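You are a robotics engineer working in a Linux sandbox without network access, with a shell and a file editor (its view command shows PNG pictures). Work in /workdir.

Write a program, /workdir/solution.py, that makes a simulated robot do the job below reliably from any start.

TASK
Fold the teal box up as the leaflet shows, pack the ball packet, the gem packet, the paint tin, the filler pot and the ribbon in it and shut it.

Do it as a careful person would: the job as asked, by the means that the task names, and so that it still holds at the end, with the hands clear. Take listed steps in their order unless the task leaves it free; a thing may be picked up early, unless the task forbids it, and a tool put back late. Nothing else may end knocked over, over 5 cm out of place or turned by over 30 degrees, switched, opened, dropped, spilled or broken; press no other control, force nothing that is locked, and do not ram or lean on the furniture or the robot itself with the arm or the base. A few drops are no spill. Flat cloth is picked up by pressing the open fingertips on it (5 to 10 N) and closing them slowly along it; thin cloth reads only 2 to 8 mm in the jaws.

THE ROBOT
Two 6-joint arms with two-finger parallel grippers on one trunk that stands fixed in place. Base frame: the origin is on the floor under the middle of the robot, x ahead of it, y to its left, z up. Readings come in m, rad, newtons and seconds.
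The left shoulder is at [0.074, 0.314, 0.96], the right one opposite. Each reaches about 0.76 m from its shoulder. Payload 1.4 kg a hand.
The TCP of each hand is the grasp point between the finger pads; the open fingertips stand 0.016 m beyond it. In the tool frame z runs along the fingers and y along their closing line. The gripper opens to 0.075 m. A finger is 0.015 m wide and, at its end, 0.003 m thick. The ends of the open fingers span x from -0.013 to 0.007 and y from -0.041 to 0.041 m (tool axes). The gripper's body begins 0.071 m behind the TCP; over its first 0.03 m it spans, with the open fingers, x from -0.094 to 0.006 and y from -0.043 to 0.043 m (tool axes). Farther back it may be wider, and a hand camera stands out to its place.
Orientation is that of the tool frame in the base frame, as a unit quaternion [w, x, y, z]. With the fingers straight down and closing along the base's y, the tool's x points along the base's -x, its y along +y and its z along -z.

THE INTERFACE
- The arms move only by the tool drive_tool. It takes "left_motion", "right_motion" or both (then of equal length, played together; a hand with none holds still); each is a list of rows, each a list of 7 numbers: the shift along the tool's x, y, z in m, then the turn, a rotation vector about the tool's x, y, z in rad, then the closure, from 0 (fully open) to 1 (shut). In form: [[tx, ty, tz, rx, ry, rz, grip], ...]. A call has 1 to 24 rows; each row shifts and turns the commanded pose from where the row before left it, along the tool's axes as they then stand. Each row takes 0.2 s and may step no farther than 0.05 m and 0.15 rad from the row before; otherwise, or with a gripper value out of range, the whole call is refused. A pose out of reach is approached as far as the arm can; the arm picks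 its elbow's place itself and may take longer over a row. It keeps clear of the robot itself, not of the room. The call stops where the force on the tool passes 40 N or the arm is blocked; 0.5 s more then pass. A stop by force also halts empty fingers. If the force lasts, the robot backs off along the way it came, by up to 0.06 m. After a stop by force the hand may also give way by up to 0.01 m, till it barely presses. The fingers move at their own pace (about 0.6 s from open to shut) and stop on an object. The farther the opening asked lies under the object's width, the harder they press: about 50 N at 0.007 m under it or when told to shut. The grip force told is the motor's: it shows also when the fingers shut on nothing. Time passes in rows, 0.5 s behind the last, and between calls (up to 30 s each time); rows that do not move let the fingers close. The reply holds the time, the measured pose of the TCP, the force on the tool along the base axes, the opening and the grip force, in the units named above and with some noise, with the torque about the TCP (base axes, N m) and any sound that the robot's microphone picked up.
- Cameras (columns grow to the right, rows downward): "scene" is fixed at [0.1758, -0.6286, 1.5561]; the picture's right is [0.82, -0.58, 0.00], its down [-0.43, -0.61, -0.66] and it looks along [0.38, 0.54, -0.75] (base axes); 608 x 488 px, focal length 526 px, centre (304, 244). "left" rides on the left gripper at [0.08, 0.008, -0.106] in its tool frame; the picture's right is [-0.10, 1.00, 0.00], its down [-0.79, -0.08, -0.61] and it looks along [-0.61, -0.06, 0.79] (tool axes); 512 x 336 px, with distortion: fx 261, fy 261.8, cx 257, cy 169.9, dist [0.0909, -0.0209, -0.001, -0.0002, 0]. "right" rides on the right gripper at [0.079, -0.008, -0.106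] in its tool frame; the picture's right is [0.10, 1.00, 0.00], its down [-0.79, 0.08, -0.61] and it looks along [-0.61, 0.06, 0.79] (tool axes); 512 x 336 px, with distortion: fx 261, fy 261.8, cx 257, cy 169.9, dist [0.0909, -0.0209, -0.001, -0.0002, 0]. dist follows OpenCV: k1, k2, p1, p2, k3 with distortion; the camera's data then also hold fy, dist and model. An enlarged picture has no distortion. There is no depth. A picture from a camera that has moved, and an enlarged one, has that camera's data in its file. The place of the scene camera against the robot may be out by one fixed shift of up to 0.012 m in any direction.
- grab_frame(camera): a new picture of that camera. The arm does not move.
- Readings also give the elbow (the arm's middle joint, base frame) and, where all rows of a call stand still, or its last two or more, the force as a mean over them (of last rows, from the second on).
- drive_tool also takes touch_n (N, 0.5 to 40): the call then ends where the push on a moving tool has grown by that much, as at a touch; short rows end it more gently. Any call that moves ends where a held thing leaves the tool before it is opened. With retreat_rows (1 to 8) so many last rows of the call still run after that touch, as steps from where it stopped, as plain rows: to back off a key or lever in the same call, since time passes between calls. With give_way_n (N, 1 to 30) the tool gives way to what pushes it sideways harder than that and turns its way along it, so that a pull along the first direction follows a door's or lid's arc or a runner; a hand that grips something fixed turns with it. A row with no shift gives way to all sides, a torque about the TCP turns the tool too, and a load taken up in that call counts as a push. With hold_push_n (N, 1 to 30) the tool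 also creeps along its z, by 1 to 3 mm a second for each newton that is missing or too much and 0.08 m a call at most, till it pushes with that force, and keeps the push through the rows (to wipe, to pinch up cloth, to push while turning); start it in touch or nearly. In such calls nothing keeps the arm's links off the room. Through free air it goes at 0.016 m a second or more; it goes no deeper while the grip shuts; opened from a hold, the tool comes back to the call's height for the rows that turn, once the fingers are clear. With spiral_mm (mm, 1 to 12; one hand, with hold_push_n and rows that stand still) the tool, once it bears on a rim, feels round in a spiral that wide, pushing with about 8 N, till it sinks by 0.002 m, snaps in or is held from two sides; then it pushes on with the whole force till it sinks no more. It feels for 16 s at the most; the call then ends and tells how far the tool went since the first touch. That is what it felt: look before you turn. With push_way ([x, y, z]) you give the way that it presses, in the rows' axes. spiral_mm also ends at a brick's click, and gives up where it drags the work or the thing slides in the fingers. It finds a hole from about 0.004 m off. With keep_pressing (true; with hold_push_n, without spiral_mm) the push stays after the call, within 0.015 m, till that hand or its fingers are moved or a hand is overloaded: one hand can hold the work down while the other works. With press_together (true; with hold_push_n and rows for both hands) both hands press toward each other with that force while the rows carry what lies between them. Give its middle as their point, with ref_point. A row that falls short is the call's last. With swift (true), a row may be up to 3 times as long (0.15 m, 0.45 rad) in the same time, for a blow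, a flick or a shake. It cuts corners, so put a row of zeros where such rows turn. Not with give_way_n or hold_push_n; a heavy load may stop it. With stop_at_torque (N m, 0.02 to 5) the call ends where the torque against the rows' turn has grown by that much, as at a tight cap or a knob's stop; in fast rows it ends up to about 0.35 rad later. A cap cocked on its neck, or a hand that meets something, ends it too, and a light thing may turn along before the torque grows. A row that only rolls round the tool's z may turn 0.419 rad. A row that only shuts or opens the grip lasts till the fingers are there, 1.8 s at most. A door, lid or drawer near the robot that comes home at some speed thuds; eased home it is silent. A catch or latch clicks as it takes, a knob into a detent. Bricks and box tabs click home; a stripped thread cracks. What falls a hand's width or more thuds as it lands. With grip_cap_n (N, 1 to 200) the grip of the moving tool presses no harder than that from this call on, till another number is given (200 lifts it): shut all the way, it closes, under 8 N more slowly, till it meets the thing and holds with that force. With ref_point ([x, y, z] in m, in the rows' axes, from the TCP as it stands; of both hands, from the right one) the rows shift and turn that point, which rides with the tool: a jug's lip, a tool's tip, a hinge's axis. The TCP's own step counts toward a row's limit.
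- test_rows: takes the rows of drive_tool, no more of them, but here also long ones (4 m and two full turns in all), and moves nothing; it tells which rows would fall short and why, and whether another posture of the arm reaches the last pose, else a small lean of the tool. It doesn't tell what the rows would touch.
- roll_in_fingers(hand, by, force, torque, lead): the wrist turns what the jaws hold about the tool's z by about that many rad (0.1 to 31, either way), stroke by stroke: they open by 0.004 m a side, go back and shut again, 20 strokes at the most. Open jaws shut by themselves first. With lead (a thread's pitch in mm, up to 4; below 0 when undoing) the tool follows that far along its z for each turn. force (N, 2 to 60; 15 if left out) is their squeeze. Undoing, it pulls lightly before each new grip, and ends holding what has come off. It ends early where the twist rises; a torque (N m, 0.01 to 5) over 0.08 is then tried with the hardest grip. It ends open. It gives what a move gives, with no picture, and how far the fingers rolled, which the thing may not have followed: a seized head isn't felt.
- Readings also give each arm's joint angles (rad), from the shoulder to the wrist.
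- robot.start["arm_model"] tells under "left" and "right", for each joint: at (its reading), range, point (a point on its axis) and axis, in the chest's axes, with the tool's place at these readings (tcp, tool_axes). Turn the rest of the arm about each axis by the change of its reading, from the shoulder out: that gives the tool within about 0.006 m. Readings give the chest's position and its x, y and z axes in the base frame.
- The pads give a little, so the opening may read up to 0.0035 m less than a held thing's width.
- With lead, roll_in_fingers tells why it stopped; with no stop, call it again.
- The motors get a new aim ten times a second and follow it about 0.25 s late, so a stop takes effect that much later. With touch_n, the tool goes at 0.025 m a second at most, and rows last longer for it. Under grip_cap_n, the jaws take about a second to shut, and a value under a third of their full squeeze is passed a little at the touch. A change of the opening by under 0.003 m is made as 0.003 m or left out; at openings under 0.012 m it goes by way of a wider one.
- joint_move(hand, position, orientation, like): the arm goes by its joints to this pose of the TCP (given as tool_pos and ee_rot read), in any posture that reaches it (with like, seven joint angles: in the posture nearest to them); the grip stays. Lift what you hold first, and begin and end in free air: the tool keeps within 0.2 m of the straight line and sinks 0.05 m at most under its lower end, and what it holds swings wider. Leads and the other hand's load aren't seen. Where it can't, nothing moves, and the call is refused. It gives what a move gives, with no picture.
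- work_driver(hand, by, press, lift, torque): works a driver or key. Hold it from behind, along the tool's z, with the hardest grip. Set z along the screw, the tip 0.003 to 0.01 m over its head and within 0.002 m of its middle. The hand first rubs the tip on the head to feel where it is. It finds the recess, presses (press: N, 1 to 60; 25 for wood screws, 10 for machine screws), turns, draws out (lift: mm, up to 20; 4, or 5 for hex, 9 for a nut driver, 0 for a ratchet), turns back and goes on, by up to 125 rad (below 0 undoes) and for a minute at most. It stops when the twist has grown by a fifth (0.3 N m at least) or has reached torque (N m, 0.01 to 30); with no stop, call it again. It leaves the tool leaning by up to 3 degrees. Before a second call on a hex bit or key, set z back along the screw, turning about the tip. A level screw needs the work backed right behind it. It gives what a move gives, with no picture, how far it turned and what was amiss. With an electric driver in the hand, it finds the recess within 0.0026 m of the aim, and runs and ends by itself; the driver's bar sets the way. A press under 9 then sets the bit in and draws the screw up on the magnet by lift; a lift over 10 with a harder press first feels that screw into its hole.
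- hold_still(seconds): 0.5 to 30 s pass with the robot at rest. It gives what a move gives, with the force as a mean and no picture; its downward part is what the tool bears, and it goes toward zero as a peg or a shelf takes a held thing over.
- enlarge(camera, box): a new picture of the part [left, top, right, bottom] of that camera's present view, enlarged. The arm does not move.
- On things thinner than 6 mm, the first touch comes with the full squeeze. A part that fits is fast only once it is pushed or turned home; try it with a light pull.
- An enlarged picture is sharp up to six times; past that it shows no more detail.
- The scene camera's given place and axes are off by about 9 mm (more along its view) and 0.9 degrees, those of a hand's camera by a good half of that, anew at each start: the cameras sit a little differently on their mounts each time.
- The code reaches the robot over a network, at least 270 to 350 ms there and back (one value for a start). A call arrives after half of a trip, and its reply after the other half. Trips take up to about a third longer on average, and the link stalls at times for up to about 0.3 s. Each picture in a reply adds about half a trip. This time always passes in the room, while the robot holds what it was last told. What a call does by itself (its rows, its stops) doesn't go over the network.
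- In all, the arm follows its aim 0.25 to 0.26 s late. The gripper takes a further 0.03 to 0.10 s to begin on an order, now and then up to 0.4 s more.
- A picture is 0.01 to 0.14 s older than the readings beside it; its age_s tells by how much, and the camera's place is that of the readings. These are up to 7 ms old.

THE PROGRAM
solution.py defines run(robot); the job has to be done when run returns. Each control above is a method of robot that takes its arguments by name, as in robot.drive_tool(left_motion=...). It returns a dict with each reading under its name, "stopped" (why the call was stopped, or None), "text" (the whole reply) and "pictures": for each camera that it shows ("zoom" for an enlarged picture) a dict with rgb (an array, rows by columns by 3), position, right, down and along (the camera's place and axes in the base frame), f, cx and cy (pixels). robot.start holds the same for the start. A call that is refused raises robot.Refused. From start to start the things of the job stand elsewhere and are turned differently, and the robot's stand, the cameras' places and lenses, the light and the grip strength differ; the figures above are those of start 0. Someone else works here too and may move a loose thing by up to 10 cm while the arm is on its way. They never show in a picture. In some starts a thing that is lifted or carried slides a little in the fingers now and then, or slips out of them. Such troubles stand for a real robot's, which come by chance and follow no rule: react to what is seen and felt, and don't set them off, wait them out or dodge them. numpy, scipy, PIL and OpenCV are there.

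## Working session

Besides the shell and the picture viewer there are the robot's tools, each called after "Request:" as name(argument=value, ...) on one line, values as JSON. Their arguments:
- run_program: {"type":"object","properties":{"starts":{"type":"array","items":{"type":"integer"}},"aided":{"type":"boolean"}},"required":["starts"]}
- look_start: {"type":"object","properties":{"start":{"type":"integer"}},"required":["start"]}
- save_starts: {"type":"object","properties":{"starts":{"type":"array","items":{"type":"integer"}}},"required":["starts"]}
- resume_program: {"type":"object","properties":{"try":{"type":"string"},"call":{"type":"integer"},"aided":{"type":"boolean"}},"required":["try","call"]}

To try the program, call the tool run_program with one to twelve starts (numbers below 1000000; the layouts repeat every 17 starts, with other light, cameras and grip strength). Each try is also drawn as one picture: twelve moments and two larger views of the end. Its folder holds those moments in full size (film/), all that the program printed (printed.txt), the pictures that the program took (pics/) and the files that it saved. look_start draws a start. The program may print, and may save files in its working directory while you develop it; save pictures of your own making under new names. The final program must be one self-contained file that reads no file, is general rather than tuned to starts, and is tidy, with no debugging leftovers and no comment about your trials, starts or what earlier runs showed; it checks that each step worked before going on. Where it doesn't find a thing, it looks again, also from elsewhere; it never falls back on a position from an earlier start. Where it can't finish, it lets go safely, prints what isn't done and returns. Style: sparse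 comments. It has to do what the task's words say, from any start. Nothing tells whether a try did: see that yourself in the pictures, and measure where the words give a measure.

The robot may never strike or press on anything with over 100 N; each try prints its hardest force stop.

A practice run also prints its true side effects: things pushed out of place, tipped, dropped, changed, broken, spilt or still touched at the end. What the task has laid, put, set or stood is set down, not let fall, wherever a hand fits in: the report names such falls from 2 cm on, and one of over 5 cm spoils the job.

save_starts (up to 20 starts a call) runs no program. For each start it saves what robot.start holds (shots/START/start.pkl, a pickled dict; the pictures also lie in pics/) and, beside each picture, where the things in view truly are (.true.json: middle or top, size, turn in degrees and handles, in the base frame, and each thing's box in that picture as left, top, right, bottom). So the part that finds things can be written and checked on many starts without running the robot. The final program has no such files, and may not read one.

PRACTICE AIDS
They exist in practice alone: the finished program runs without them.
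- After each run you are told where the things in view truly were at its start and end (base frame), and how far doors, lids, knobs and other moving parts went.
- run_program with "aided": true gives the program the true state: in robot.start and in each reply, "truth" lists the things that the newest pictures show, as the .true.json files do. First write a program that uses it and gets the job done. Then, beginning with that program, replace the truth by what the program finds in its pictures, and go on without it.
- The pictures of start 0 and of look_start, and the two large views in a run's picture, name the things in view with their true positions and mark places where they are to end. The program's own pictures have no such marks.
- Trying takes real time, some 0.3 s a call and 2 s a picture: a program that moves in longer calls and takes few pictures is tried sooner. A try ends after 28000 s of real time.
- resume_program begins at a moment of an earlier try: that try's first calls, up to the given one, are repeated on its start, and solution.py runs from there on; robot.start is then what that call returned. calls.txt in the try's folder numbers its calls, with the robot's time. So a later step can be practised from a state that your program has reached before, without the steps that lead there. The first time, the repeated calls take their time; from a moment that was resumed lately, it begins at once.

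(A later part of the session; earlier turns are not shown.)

```bash
cd /workdir; ls; wc -l src/*.py *.py
```

```text
__pycache__
b.sh
cal0.py
cal1.py
cal2.py
dev_cal.py
dev_motion.py
dev_pinch.py
dev_start.py
exp.py
fit0.py
lag.py
mkstart.py
o.sh
ortho.py
outline.py
pics
rect2.py
rectleaf.py
runs
sheet.py
shots
solution.py
src
start0
stiff.py
  133 src/a_kin.py
   94 src/b_box.py
   48 src/c_see.py
   52 src/d_arm.py
   29 cal0.py
   22 cal1.py
   26 cal2.py
    1 dev_cal.py
   76 dev_motion.py
   54 dev_pinch.py
    3 dev_start.py
    6 exp.py
   32 fit0.py
    8 lag.py
    5 mkstart.py
   13 ortho.py
   55 outline.py
   18 rect2.py
   17 rectleaf.py
   13 sheet.py
  467 solution.py
   16 stiff.py
 1188 total
```

```bash
cd /workdir; cat src/a_kin.py src/b_box.py src/c_see.py src/d_arm.py
```

```text
import cv2
import numpy as np
from scipy.optimize import least_squares
from scipy.spatial.transform import Rotation

X, Y, Z = np.eye(3)
RAD = np.pi / 180


def unit(v):
    v = np.asarray(v, float)
    return v / np.linalg.norm(v)


def rot(v):
    return cv2.Rodrigues(np.asarray(v, float))[0]


def rotvec(R):
    return Rotation.from_matrix(R).as_rotvec()


def frame(R=None, p=(0, 0, 0)):
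    T = np.eye(4)
    if R is not None:
        T[:3, :3] = R
    T[:3, 3] = p
    return T


def inv(T):
    return frame(T[:3, :3].T, -T[:3, :3].T @ T[:3, 3])


def apply(T, p):
    return np.asarray(p, float) @ T[:3, :3].T + T[:3, 3]


def about(point, v):
    R = rot(v)
    return frame(R, point - R @ point)


def blend(A, B, s):
    R = A[:3, :3] @ rot(s * rotvec(A[:3, :3].T @ B[:3, :3]))
    return frame(R, (1 - s) * A[:3, 3] + s * B[:3, 3])


def gap(A, B):
    return np.linalg.norm(A[:3, 3] - B[:3, 3]), np.linalg.norm(rotvec(A[:3, :3].T @ B[:3, :3]))


def aim(z, x):
    """Tool axes with the fingers along z and the camera side as near x as may be."""
    z = unit(z)
    x = unit(x - z * (z @ x))
    return np.column_stack([x, np.cross(z, x), z])


def heading(a):
    return np.array([np.cos(a), np.sin(a), 0.0])


def read_pose(reply, hand):
    w, x, y, z = reply[hand + "_ee_rot"]
    return frame(Rotation.from_quat([x, y, z, w]).as_matrix(), reply[hand + "_tool_pos"])


class Chain:
    """The six joints of one arm."""

    USED = [0, 1, 3, 4, 5, 6]

    def __init__(self, start, hand):
        model = start["arm_model"][hand]
        chest = np.array(start["chest position"])
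        self.at = np.array(model["at"])[self.USED]
        self.range = np.array(model["range"])[self.USED]
        self.point = np.array(model["point"])[self.USED] + chest
        self.axis = np.array([unit(a) for a in np.array(model["axis"])[self.USED]])
        axes = np.array(model["tool_axes"])
        self.tool = frame(aim(axes[2], axes[0]), np.array(model["tcp"]) + chest)
        p, a = self.point, self.axis
        wrist = p[5] + a[5] * ((p[4] - p[5]) @ a[5])
        self.wrist = apply(inv(self.tool), wrist)
        self.offset = np.linalg.norm((p[1] - p[0])[:2])
        self.links = [np.linalg.norm(v) for v in (p[2] - p[1], p[3] - p[2], wrist - p[3])]
        radial = np.cross(a[1], Z)
        self.sign = np.array([a[0, 2], 1, 1, 1, -a[4] @ np.cross(a[1], unit(p[3] - wrist)),
                              a[5] @ self.tool[:3, 2]]).round()
        self.zero = np.zeros(6)
        self.zero = self.at - self.solve(self.tool)[0]

    def frames(self, q):
        T, out = np.eye(4), []
        for point, axis, turn in zip(self.point, self.axis, q - self.at):
            T = T @ about(point, axis * turn)
            out.append(T)
        return out

    def forward(self, q):
        return self.frames(q)[-1] @ self.tool

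    def torques(self, q, point, force, moment=(0, 0, 0)):
        """What the joints have to give for a force at a point of the tool."""
        frames = self.frames(q)
        at = apply(frames[-1] @ self.tool, point)
        return np.array([(T[:3, :3] @ a) @ (np.cross(at - apply(T, p), force) + moment)
                         for T, a, p in zip(frames, self.axis, self.point)])

    def solve(self, T):
        """Joint angles, the margin to the nearest limit (rad) and the arm's corner points."""
        wrist = apply(T, self.wrist)
        d = wrist - self.point[0]
        swing = np.arctan2(d[1], d[0])
        radial = heading(swing)
        normal = np.cross(Z, radial)
        z = T[:3, 2]
        u = unit(z - normal * (z @ normal))
        l1, l2, l3 = self.links
        shoulder = np.r_[self.point[0, :2], self.point[1, 2]] + self.offset * radial
        knuckle = wrist - l3 * u
        r, h = (knuckle - shoulder) @ radial, (knuckle - shoulder)[2]
        c = (r * r + h * h - l1 * l1 - l2 * l2) / (2 * l1 * l2)
        bend = np.arccos(np.clip(c, -1, 1))
        rise = np.arctan2(h, r) + np.arctan2(l2 * np.sin(bend), l1 + l2 * np.cos(bend))
        pitch = rise - bend + np.pi / 2 - np.arctan2(u @ radial, -u[2])
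        back = np.cross(normal, u)
        roll = np.arctan2(np.cross(back, T[:3, 0]) @ z, back @ T[:3, 0])
        q = self.zero + self.sign * [swing, -rise, bend, pitch, -np.arcsin(z @ normal), roll]
        margin = min((q - self.range[:, 0]).min(), (self.range[:, 1] - q).min(), 2 * (0.93 - c))
        elbow = shoulder + l1 * (np.cos(rise) * radial + np.sin(rise) * Z)
        return q, margin, np.array([shoulder, elbow, knuckle, wrist])


TABLE = 0.740
CARD = 0.0028


def mirrored(points):
    return [(-x, y) for x, y in points[::-1]]


def build_panels():
    """name: (parent, hinge point, hinge axis, outline) in the flat blank; x to the far side, y to the front."""
    def whole(half):
        return half + mirrored(half)

    ear = [(85.6, 83.5), (133, 83.5), (133, 122.5), (123.2, 142.3), (85.6, 142.3)]
    wing = [(76.5, -295), (122.7, -276.2), (122.7, -193.5), (114, -176.3), (104.3, -162), (95.4, -152.1),
            (86, -146.3), (76.5, -145)]
    table = {
        "base": (None, (0, 0), X, whole([(81.5, -86.5), (81.5, 86.5)])),
        "front": ("base", (0, 86.5), X, whole([(83, 86.5), (83, 139.7)])),
        "top": ("front", (0, 139.7), X, whole([(78.8, 139.7), (78.5, 146.5)])),
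        "inner": ("top", (0, 146.5), X, whole([(78.5, 146.5), (75.5, 196.5), (63, 196.5), (60, 199.5),
                                               (30, 199.5), (27, 196.5)])),
        "back": ("base", (0, -86.5), -X, whole([(81.7, -139.7), (81.7, -86.5)])),
        "lid": ("back", (0, -139.7), -X, whole([(78.2, -302.4), (78.2, -139.7)])),
        "flap": ("lid", (0, -302.4), -X, whole([(60.7, -345.3), (72.5, -302.4)])),
    }
    for side, s in (("far", 1), ("near", -1)):
        flip = (lambda p: p) if s > 0 else mirrored
        table[side] = ("base", (81.5 * s, 0), -s * Y, flip([(81.5, -83.5), (134.8, -83.5), (134.8, 83.5), (81.5, 83.5)]))
        table[side + " front ear"] = (side, (0, 83.5), X, flip(ear))
        table[side + " back ear"] = (side, (0, -83.5), -X, flip([(x, -y) for x, y in ear[::-1]]))
        table[side + " wing"] = ("lid", (76.5 * s, 0), -s * Y, flip(wing))
    return {name: (parent, np.r_[hinge, 0] / 1000, axis, np.array(outline) / 1000)
            for name, (parent, hinge, axis, outline) in table.items()}


PANELS = build_panels()
NAMES = list(PANELS)
SLOTS = [np.array([(x0, 78.1), (x0, 83.1), (x0 + 37, 83.1), (x0 + 37, 78.1)]) / 1000 for x0 in (-63.5, 26.5)]


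def inside(outline, p):
    a, b = outline, np.roll(outline, -1, 0)
    x, y = p[:, :1], p[:, 1:2]
    crossing = (a[:, 1] > y) != (b[:, 1] > y)
    at = a[:, 0] + (y - a[:, 1]) * (b[:, 0] - a[:, 0]) / (b[:, 1] - a[:, 1] + 1e-12)
    return (crossing & (x < at)).sum(1) % 2 == 1


def rim_samples(step=0.004):
    """Points along the cut edges and creases: panel, place, direction, and the panel across a crease or -1."""
    rows = []
    for i, name in enumerate(NAMES):
        parent, _, _, outline = PANELS[name]
        kin = [n for n in NAMES if n == parent or PANELS[n][0] == name]
        for loop in [outline] + (SLOTS if name == "base" else []):
            for a, b in zip(loop, np.roll(loop, -1, 0)):
                length = np.linalg.norm(b - a)
                n = int(length / step)
                d = (b - a) / length
                for p in a + np.outer((np.arange(n) + 0.5) / max(n, 1), b - a):
                    beyond = (p + 0.001 * np.array([d[1], -d[0]]))[None]
                    across = [NAMES.index(k) for k in kin if inside(PANELS[k][3], beyond)[0]]
                    rows.append((i, *p, *d, across[0] if across else -1))
    rows = np.array(rows)
    zero = np.zeros(len(rows))
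    return rows[:, 0].astype(int), np.c_[rows[:, 1:3], zero], np.c_[rows[:, 3:5], zero], rows[:, 5].astype(int)


RIM_PANEL, RIM_AT, RIM_WAY, RIM_ACROSS = rim_samples()


class Box:
    """Where the base lies and how far each crease is folded (rad)."""

    def __init__(self, x, y, yaw, fold=None):
        self.x, self.y, self.yaw = x, y, yaw
        self.fold = dict.fromkeys(NAMES[1:], 0.0) | (fold or {})

    @property
    def pose(self):
        return frame(rot(Z * self.yaw), [self.x, self.y, TABLE + CARD / 2])

    def folded(self, fold):
        return Box(self.x, self.y, self.yaw, self.fold | fold)

    def frames(self, pose=None):
        out = {"base": self.pose if pose is None else pose}
        for name in NAMES[1:]:
            parent, hinge, axis, _ = PANELS[name]
            out[name] = out[parent] @ about(hinge, axis * self.fold[name])
        return out


class View:
    """A picture with its lens; pose is where the camera was read to be."""

    def __init__(self, picture):
        self.rgb = picture["rgb"]
        R = np.column_stack([picture["right"], picture["down"], picture["along"]])
        u, _, vt = np.linalg.svd(R)
        self.pose = frame(u @ vt, picture["position"])
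        self.f = np.array([picture["f"], picture.get("fy", picture["f"])])
        self.centre = np.array([picture["cx"], picture["cy"]]) - 0.5
        self.dist = np.array(picture.get("dist", np.zeros(5)), float)
        self.size = np.array(self.rgb.shape[1::-1])
        self.soft = cv2.GaussianBlur(self.rgb.astype(np.float32), (0, 0), 0.7)

    def project(self, c):
        n = c[..., :2] / np.maximum(c[..., 2:], 1e-3)
        x, y = n[..., 0], n[..., 1]
        k1, k2, p1, p2, _ = self.dist
        r2 = np.minimum(x * x + y * y, 2.5)
        gain = 1 + k1 * r2 + k2 * r2 * r2
        out = np.stack([x * gain + 2 * p1 * x * y + p2 * (r2 + 2 * x * x),
                        y * gain + p1 * (r2 + 2 * y * y) + 2 * p2 * x * y], -1)
        return out * self.f + self.centre

    def rays(self, pixels):
        K = np.array([[self.f[0], 0, self.centre[0]], [0, self.f[1], self.centre[1]], [0, 0, 1]])
        n = cv2.undistortPoints(np.asarray(pixels, float).reshape(-1, 1, 2), K, self.dist)[:, 0]
        return np.c_[n, np.ones(len(n))]

    def on_plane(self, pixels, height, pose):
        d = self.rays(pixels) @ pose[:3, :3].T
        return pose[:3, 3] + d * ((height - pose[2, 3]) / np.minimum(d[:, 2], -1e-3))[:, None]

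    def holds(self, uv, margin=3):
        return ((uv > margin) & (uv < self.size - 1 - margin)).all(-1)

    def sample(self, uv, image=None):
        uv = uv.astype(np.float32)
        return cv2.remap(self.soft if image is None else image, uv[..., 0], uv[..., 1], cv2.INTER_LINEAR,
                         borderMode=cv2.BORDER_REPLICATE)


def tealness(rgb):
    """About 0.3 or more on the card, near 0 on grey, below 0 on wood."""
    r, g, b = np.moveaxis(np.asarray(rgb, np.float32), -1, 0)
    return (np.minimum(g, b + 0.25 * g) - r) / (g + 12)


HANDS = ("left", "right")
OPENING = 0.075
TIP = 0.016


class Arm:
    """Maps between the pose that the motors read and the pose that the hand truly has."""

    # joint offsets, base shift, camera shift and turn, give of shoulder and wrist under weight
    PRIOR = np.r_[np.zeros(15), 0.11 * RAD, 1.0 * RAD]
    SPREAD = np.r_[0.02, 0.04, 0.04, 0.08, 0.04, 0.03, [0.015] * 3, [0.004] * 3, [0.007] * 3, 0.04 * RAD, 0.4 * RAD]

    def __init__(self, start, hand):
        self.hand = hand
        self.chain = Chain(start, hand)
        self.base = self.chain.point[0]
        self.mount = inv(read_pose(start, hand)) @ View(start["pictures"][hand]).pose
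        self.errors = self.PRIOR.copy()
        self.errors[[1, 3]] = -0.02, 0.01

    def joint_error(self, T, e):
        shoulder, elbow, knuckle, wrist = self.chain.solve(T)[2]
        radial = unit((wrist - self.base) * [1, 1, 0])
        masses = np.array([1.4, 1.0, 0.47, 0.4, 0.7]) * 9.81
        reach = np.array([(shoulder + elbow) / 2, (elbow + knuckle) / 2, (knuckle + wrist) / 2, wrist,
                          apply(T, [-0.04, 0, -0.09])]) @ radial
        dq = e[:6].copy()
        dq[1] += e[15] * masses @ (reach - shoulder @ radial)
        dq[3] += e[16] * masses[2:] @ (reach[2:] - knuckle @ radial)
        return dq

    def true(self, read, e=None):
        e = self.errors if e is None else e
        q = self.chain.solve(read)[0]
        bent = self.chain.forward(q + self.joint_error(read, e)) @ inv(self.chain.forward(q))
        return frame(None, e[6:9]) @ bent @ read

    def to_read(self, T):
        read = T
        for _ in range(3):
            read = read @ inv(self.true(read)) @ T
            read[:3, :3] = aim(read[:3, 2], read[:3, 0])
        return read

    def camera(self, view, e=None):
        e = self.errors if e is None else e
        return self.true(view.pose @ inv(self.mount), e) @ self.mount @ frame(rot(e[12:15]), e[9:12])

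    def radial(self, p):
        return unit((p - self.base) * [1, 1, 0])
```

```bash
cd /workdir; cat dev_motion.py dev_pinch.py exp.py b.sh o.sh; cat dev_cal.py
```

```text
import pickle, time
np.set_printoptions(suppress=True,linewidth=200,precision=1)
TN={'right side':'near','left side':'far','right front ear':'near front ear','left front ear':'far front ear','right back ear':'near back ear','left back ear':'far back ear','front wall':'front','wall top':'top','inner wall':'inner','back wall':'back','lid':'lid','lid flap':'flap','right lid wing':'near wing','left lid wing':'far wing'}
def tipT(R,p,off=(0,0,TIP)): return frame(R,p-R@np.array(off))
KP=np.array([80,80,80,10,10,10.]); FLEX=np.array([.06,.06,.06,.42,.42,.42])*RAD
class Rig:
    def __init__(s, robot, n=7):
        s.robot=robot; s.r=robot.start
        s.arm={h:Arm(START,h) for h in HANDS}
        for h in HANDS: s.arm[h].errors=np.array(CAL[f'start{n}',h])
        s.cmd={h:read_pose(s.r,h) for h in HANDS}
        s.grip={h:float(np.clip(1-s.r[h+'_gripper_width']/.075,0,1).round(1)) for h in HANDS}
        s.F={h:np.zeros(3) for h in HANDS}; s.at=dict(s.F); s.scale=dict.fromkeys(HANDS,1); s.want={h:s.pose(h) for h in HANDS}; s.bias={h:np.zeros(6) for h in HANDS}
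        s.log=[]; s.calls=[]; Rig.me=s; s.T={}; s.upd(s.r); s.n=0; s.lb=0
    def upd(s,r):
        for t in r.get('truth',[]): s.T[t['name']]=t
        s.seen={TN[t['name'][9:]]:t['now'] for t in r.get('truth',[]) if t['name'][9:] in TN}
    def box(s):
        b=s.T['teal box']; return Box(*b['centre'][:2],(b['yaw']-180)*RAD,{v:s.T['teal box '+k]['now']*RAD for k,v in TN.items() if 'teal box '+k in s.T})
    def pose(s,h):
        T=read_pose(s.r,h); ch=s.arm[h].chain; q=ch.solve(T)[0]
        return s.arm[h].true(ch.forward(q-FLEX*ch.torques(q,s.at[h],s.F[h]*s.scale[h]))@inv(ch.forward(q))@T)
    def tip(s,h): return apply(s.pose(h),[0,0,TIP])
    def say(s,tag,h,B):
        b=s.T['teal box']
        print(tag,'#%d'%s.n,'tip',apply(inv(B),s.tip(h))*1e3,'F',s.r[h+'_ft_force'],*(['box',b['centre'],b['yaw'],b['tilt']] if s.lb!=(b['centre'],b['yaw'],b['tilt']) else []),{k:int(v) for k,v in s.seen.items() if abs(v)>.9}); s.lb=(b['centre'],b['yaw'],b['tilt'])
    def move(s,h,Ts,grip=None,v=.15,w=.7,F=None,at=(0,0,TIP),fix=0,**kw):
        if isinstance(Ts,np.ndarray): Ts=[Ts]
        g0=s.grip[h]
        if grip is None: grip=g0
        gs=grip if isinstance(grip,list) else [grip]*len(Ts)
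        s.grip[h]=gs[-1]
        arm=s.arm[h]; ch=arm.chain
        P=[];G=[];A=s.want[h]; F0=s.F[h]; F1=np.zeros(3) if F is None else np.array(F,float)
        for k,B in enumerate(Ts):
            d,a=gap(A,B); n=max(1,int(np.ceil(max(d/min(.045,v*.2),a/min(.135,w*.2),np.linalg.norm(F1-F0)/4))))
            for i in range(n):
                t=(i+1)/n; q,m,_=ch.solve(arm.to_read(blend(A,B,t)))
                if m<.02 and i==n-1: print('margin',h,round(m,2))
                dq=ch.torques(q,at,F0+(F1-F0)*t)*(1/KP+FLEX); dd,aa=gap(ch.forward(q),ch.forward(q+dq)); s.scale[h]=1/max(1,dd/.085,aa/.28); P.append(ch.forward(q+s.bias[h]+dq*s.scale[h])); G.append(gs[k])
            A=B; F0=F1
        s.want[h]=A; s.F[h]=F1; s.at[h]=at
        for i in range(0,len(P),24):
            rows=[]
            for B,gr in zip(P[i:i+24],G[i:i+24]):
                D=inv(s.cmd[h])@B; rows.append([*map(float,D[:3,3]),*map(float,rotvec(D[:3,:3])),float(gr)]); s.cmd[h]=B
            s.r=s.robot.drive_tool(**{h+'_motion':rows},**kw); s.upd(s.r); s.n+=1
            s.calls.append(dict(h=h,cmd=dict(s.cmd),kw=kw,r={k:v for k,v in s.r.items() if k!='pictures'}))
            odd=[l for l in s.r['text'].split('\n') if not l.startswith(('stops so far','left_','right_','t:','chest','left joints','right joints'))]
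            if odd: print('  !',' | '.join(odd)[:260])
            if s.r['stopped'] or 'out of reach' in s.r['text']:
                s.cmd[h]=read_pose(s.r,h); s.F[h]=np.zeros(3); s.want[h]=s.pose(h); s.bias[h]*=0; return s.r
        if fix and gap(s.pose(h)@frame(None,at),A@frame(None,at))[0]>.001:
            s.bias[h]+=.8*(q-ch.solve(read_pose(s.r,h))[0]); s.move(h,A,F=F,at=at,fix=fix-1)
        return s.r
    def here(s,h): return s.arm[h].true(s.cmd[h])
    def snap(s,cam,tag='',box=None):
        r=s.robot.enlarge(camera=cam,box=box) if box else s.robot.grab_frame(camera=cam)
        s.upd(r); s.n+=1
        s.log.append(dict(tag=tag,cam=cam,r=r,last={k:v for k,v in s.r.items() if k!='pictures'},cmd=dict(s.cmd)))
        return r
    def zoom(s,p,half=.16,tag=''):
        v=View(START['pictures']['scene']); c=apply(inv(v.pose),p); u,w=v.project(c); k=v.f[0]/c[2]*half
        return s.snap('scene',tag,[int(max(0,u-k*1.25)),int(max(0,w-k)),int(min(608,u+k*1.25)),int(min(488,w+k))])
    def save(s):
        pickle.dump(dict(start=s.robot.start,log=s.log),open('log.pkl','wb'))

import sys,atexit
def quiet(f):
    def run(robot):
        import io,contextlib,traceback
        with open('out.txt','w') as o, contextlib.redirect_stdout(o):
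            try: f(robot)
            except Exception: traceback.print_exc(file=o)
            pickle.dump(Rig.me.calls,open('calls.pkl','wb')); Rig.me.save()
    return run
LENGTH={'near':53.3,'far':53.3,'near wing':46.2,'far wing':46.2,'flap':42.9,'inner':50.}
def site(box,name,along):
    parent,hinge,axis,_=PANELS[name]; B=box.pose
    u=B[:3,:3]@np.cross(Z,axis); a=B[:3,:3]@axis
    return apply(B,hinge+np.abs(axis)*along),u,a
def pinch(g,name,along,cam,target,h='right',lean=36,press=26,hold=8,log=8,d0=.009):
    box=g.box(); th0=box.fold[name]; L=LENGTH[name]/1e3; c=CARD/2
    if name=='inner': th0+=box.fold['top']; d0=.014
    H,u,a=site(box,name,along); xt=a*np.sign(a@cam); roll=th0<36*RAD
    span=L*np.cos(th0)+c*np.sin(th0)
    d=d0 if roll else min(.044,.071-span); w0=min(.075,d+span+.006)
    def hand(t,w,z=0):
        R=aim(np.sin(t)*u-np.cos(t)*Z,xt); s=-np.sign(R[:,1]@u); at=np.array([-.003,s*w/2,TIP])
        return tipT(R,H-d*u+Z*(c+z+.003*max(0,np.sin(t))),at),at
    def width(th,t):
        if th-t<np.pi/2: return L*np.cos(th-t)+c*np.sin(th-t)+d*np.cos(t)-c*np.sin(t)
        return (c+d*np.sin(th)+c*np.cos(th))/np.sin(th-t)
    def say(tag):
        T=g.pose(h); w=g.r[h+'_gripper_width']; s=np.sign(hand(0,1)[1][1]); b=g.T['teal box']
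        p=[apply(T,[-.003,k*s*w/2,TIP])-H for k in(1,-1)]
        print(' ',tag,'A %.1f %.1f B %.1f %.1f'%tuple(1e3*x for q in p for x in(q@u,q[2])),'w %.1f'%(w*1e3),g.r[h+'_gripper_force'],'Fu %.1f Fz %.1f'%(g.r[h+'_ft_force']@u,g.r[h+'_ft_force'][2]),b['centre'][:2],g.seen.get(name))
    print('pinch',name,'from %.0f d %.1f'%(th0/RAD,d*1e3))
    t0=-2*RAD if roll else 0
    g.move(h,[hand(t0,w0,.075)[0]],grip=1-w0/.075,grip_cap_n=200,v=.25,w=1.2)
    g.move(h,[hand(t0,w0,.058)[0]],fix=1); g.move(h,[hand(t0,w0,.004)[0]],fix=2)
    T,at=hand(t0,w0,-.004); g.move(h,T,v=.03)
    F=-press*Z; T,at=hand(t0,w0); g.move(h,T,F=F,at=at)
    if roll:
        w=width(th0,t0); F=F-3*u; T,at=hand(t0,w)
        g.move(h,[T]*6,grip=1-(w-.008)/.075,F=F,at=at,grip_cap_n=8); say('touch')
        w=g.r[h+'_gripper_width']; T,at=hand(t0,w)
        g.move(h,[T]*3,grip=1-(w-.004)/.075,F=F,at=at,grip_cap_n=200); say('shut')
        for t in np.linspace(0,lean,1+int(lean/log/1.5))[1:]*RAD:
            g.move(h,hand(t,w-.003*t/.6)[0],F=F,at=at,w=.15); say('t%.0f'%(t/RAD))
            if g.r['stopped']: break
    else:
        over=L*np.sin(th0-t0)-d*np.sin(t0); path=[]; t=t0; th=th0
        top=min(target*RAD,np.arccos(np.clip((.004-d*np.cos(lean*RAD))/L,-1,1))+lean*RAD); F=F*.8
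        while th<top-1e-6:
            if th-t>52*RAD: th=min(top,th+3*RAD); t=min(lean*RAD,t+1*RAD)
            else: t=t+1.5*RAD; th=min(top,t+np.arcsin(min(.9,(over+d*np.sin(t))/L)))
            path.append((t,th))
        w=width(th0,t0); T,at=hand(t0,w-.001); g.move(h,[T]*3,grip=1-(w-.002)/.075,F=F,at=at)
        for i in range(0,len(path),log):
            P=path[i:i+log]; W=[width(th,t) for t,th in P]; at=hand(0,W[-1])[1]
            g.move(h,[hand(t,w)[0] for (t,th),w in zip(P,W)],w=.15,grip=[float(np.clip(1-(w-.001)/.075,0,1)) for w in W],F=F,at=at)
            t=P[-1][0]; say('t%.0f th%.0f w%.1f'%(t/RAD,P[-1][1]/RAD,W[-1]*1e3))
            if g.r['stopped']: break
    if hold: g.r=g.robot.hold_still(seconds=hold); g.upd(g.r); say('held')
    w=g.r[h+'_gripper_width']
    ws=np.linspace(w,.075,5); g.move(h,[hand(t,x)[0] for x in ws],grip=[1-x/.075 for x in ws],F=g.F[h]*.6,at=at)
    T,at=hand(t,.075,.002); g.move(h,T,at=at)
    g.move(h,[T@frame(None,[0,0,-.03]),hand(0,.075,.085)[0]]); g.snap('scene'); g.r=g.robot.hold_still(seconds=.5); g.upd(g.r); say('up #%d'%g.n)
    return g.box().fold[name]/RAD
@quiet
def run(robot):
    g=Rig(robot); g.snap('scene')
    for name in('far','near'):
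      for i in range(6):
        if pinch(g,name,0,-Y,138)>75: break
#!/bin/bash
cd /workdir; cat src/*.py "$@" > solution.py; python3 -m py_compile solution.py
#!/bin/bash
cd /workdir; python3 sheet.py "$@"; cat $(ls -d runs/* | tail -1)/out.txt
CAL={('start7', 'right'): [0.00823, -0.03564, 0.0125, -0.00299, 0.04083, 0.01319, -0.00027, 0.00501, -0.00345, -0.00184, 0.00039, 0.00258, 0.00446, -0.00222, 1e-05, 0.00186, 0.01748], ('start7', 'left'): [0.00663, -0.00649, -0.00336, 0.0257, 0.0374, 0.0199, 0.00559, 0.00326, 0.00181, -0.00556, 0.0018, -0.00285, -0.00517, -0.00258, -0.00121, 0.00154, 0.02252], ('start5', 'right'): [0.00076, -0.0442, 0.02874, -0.1021, 0.01175, -0.00742, -0.02008, 0.00441, -0.00142, -0.00096, -1e-05, -0.0031, -0.00383, -0.00019, -0.00016, 0.00189, 0.01556], ('start5', 'left'): [0.00914, -0.03524, -0.00649, -0.01234, 0.0055, 0.02614, -0.00493, 0.00364, -0.00774, -0.00095, -0.00062, -0.00011, 0.00124, -0.00532, -0.00543, 0.00185, 0.01668]}
```

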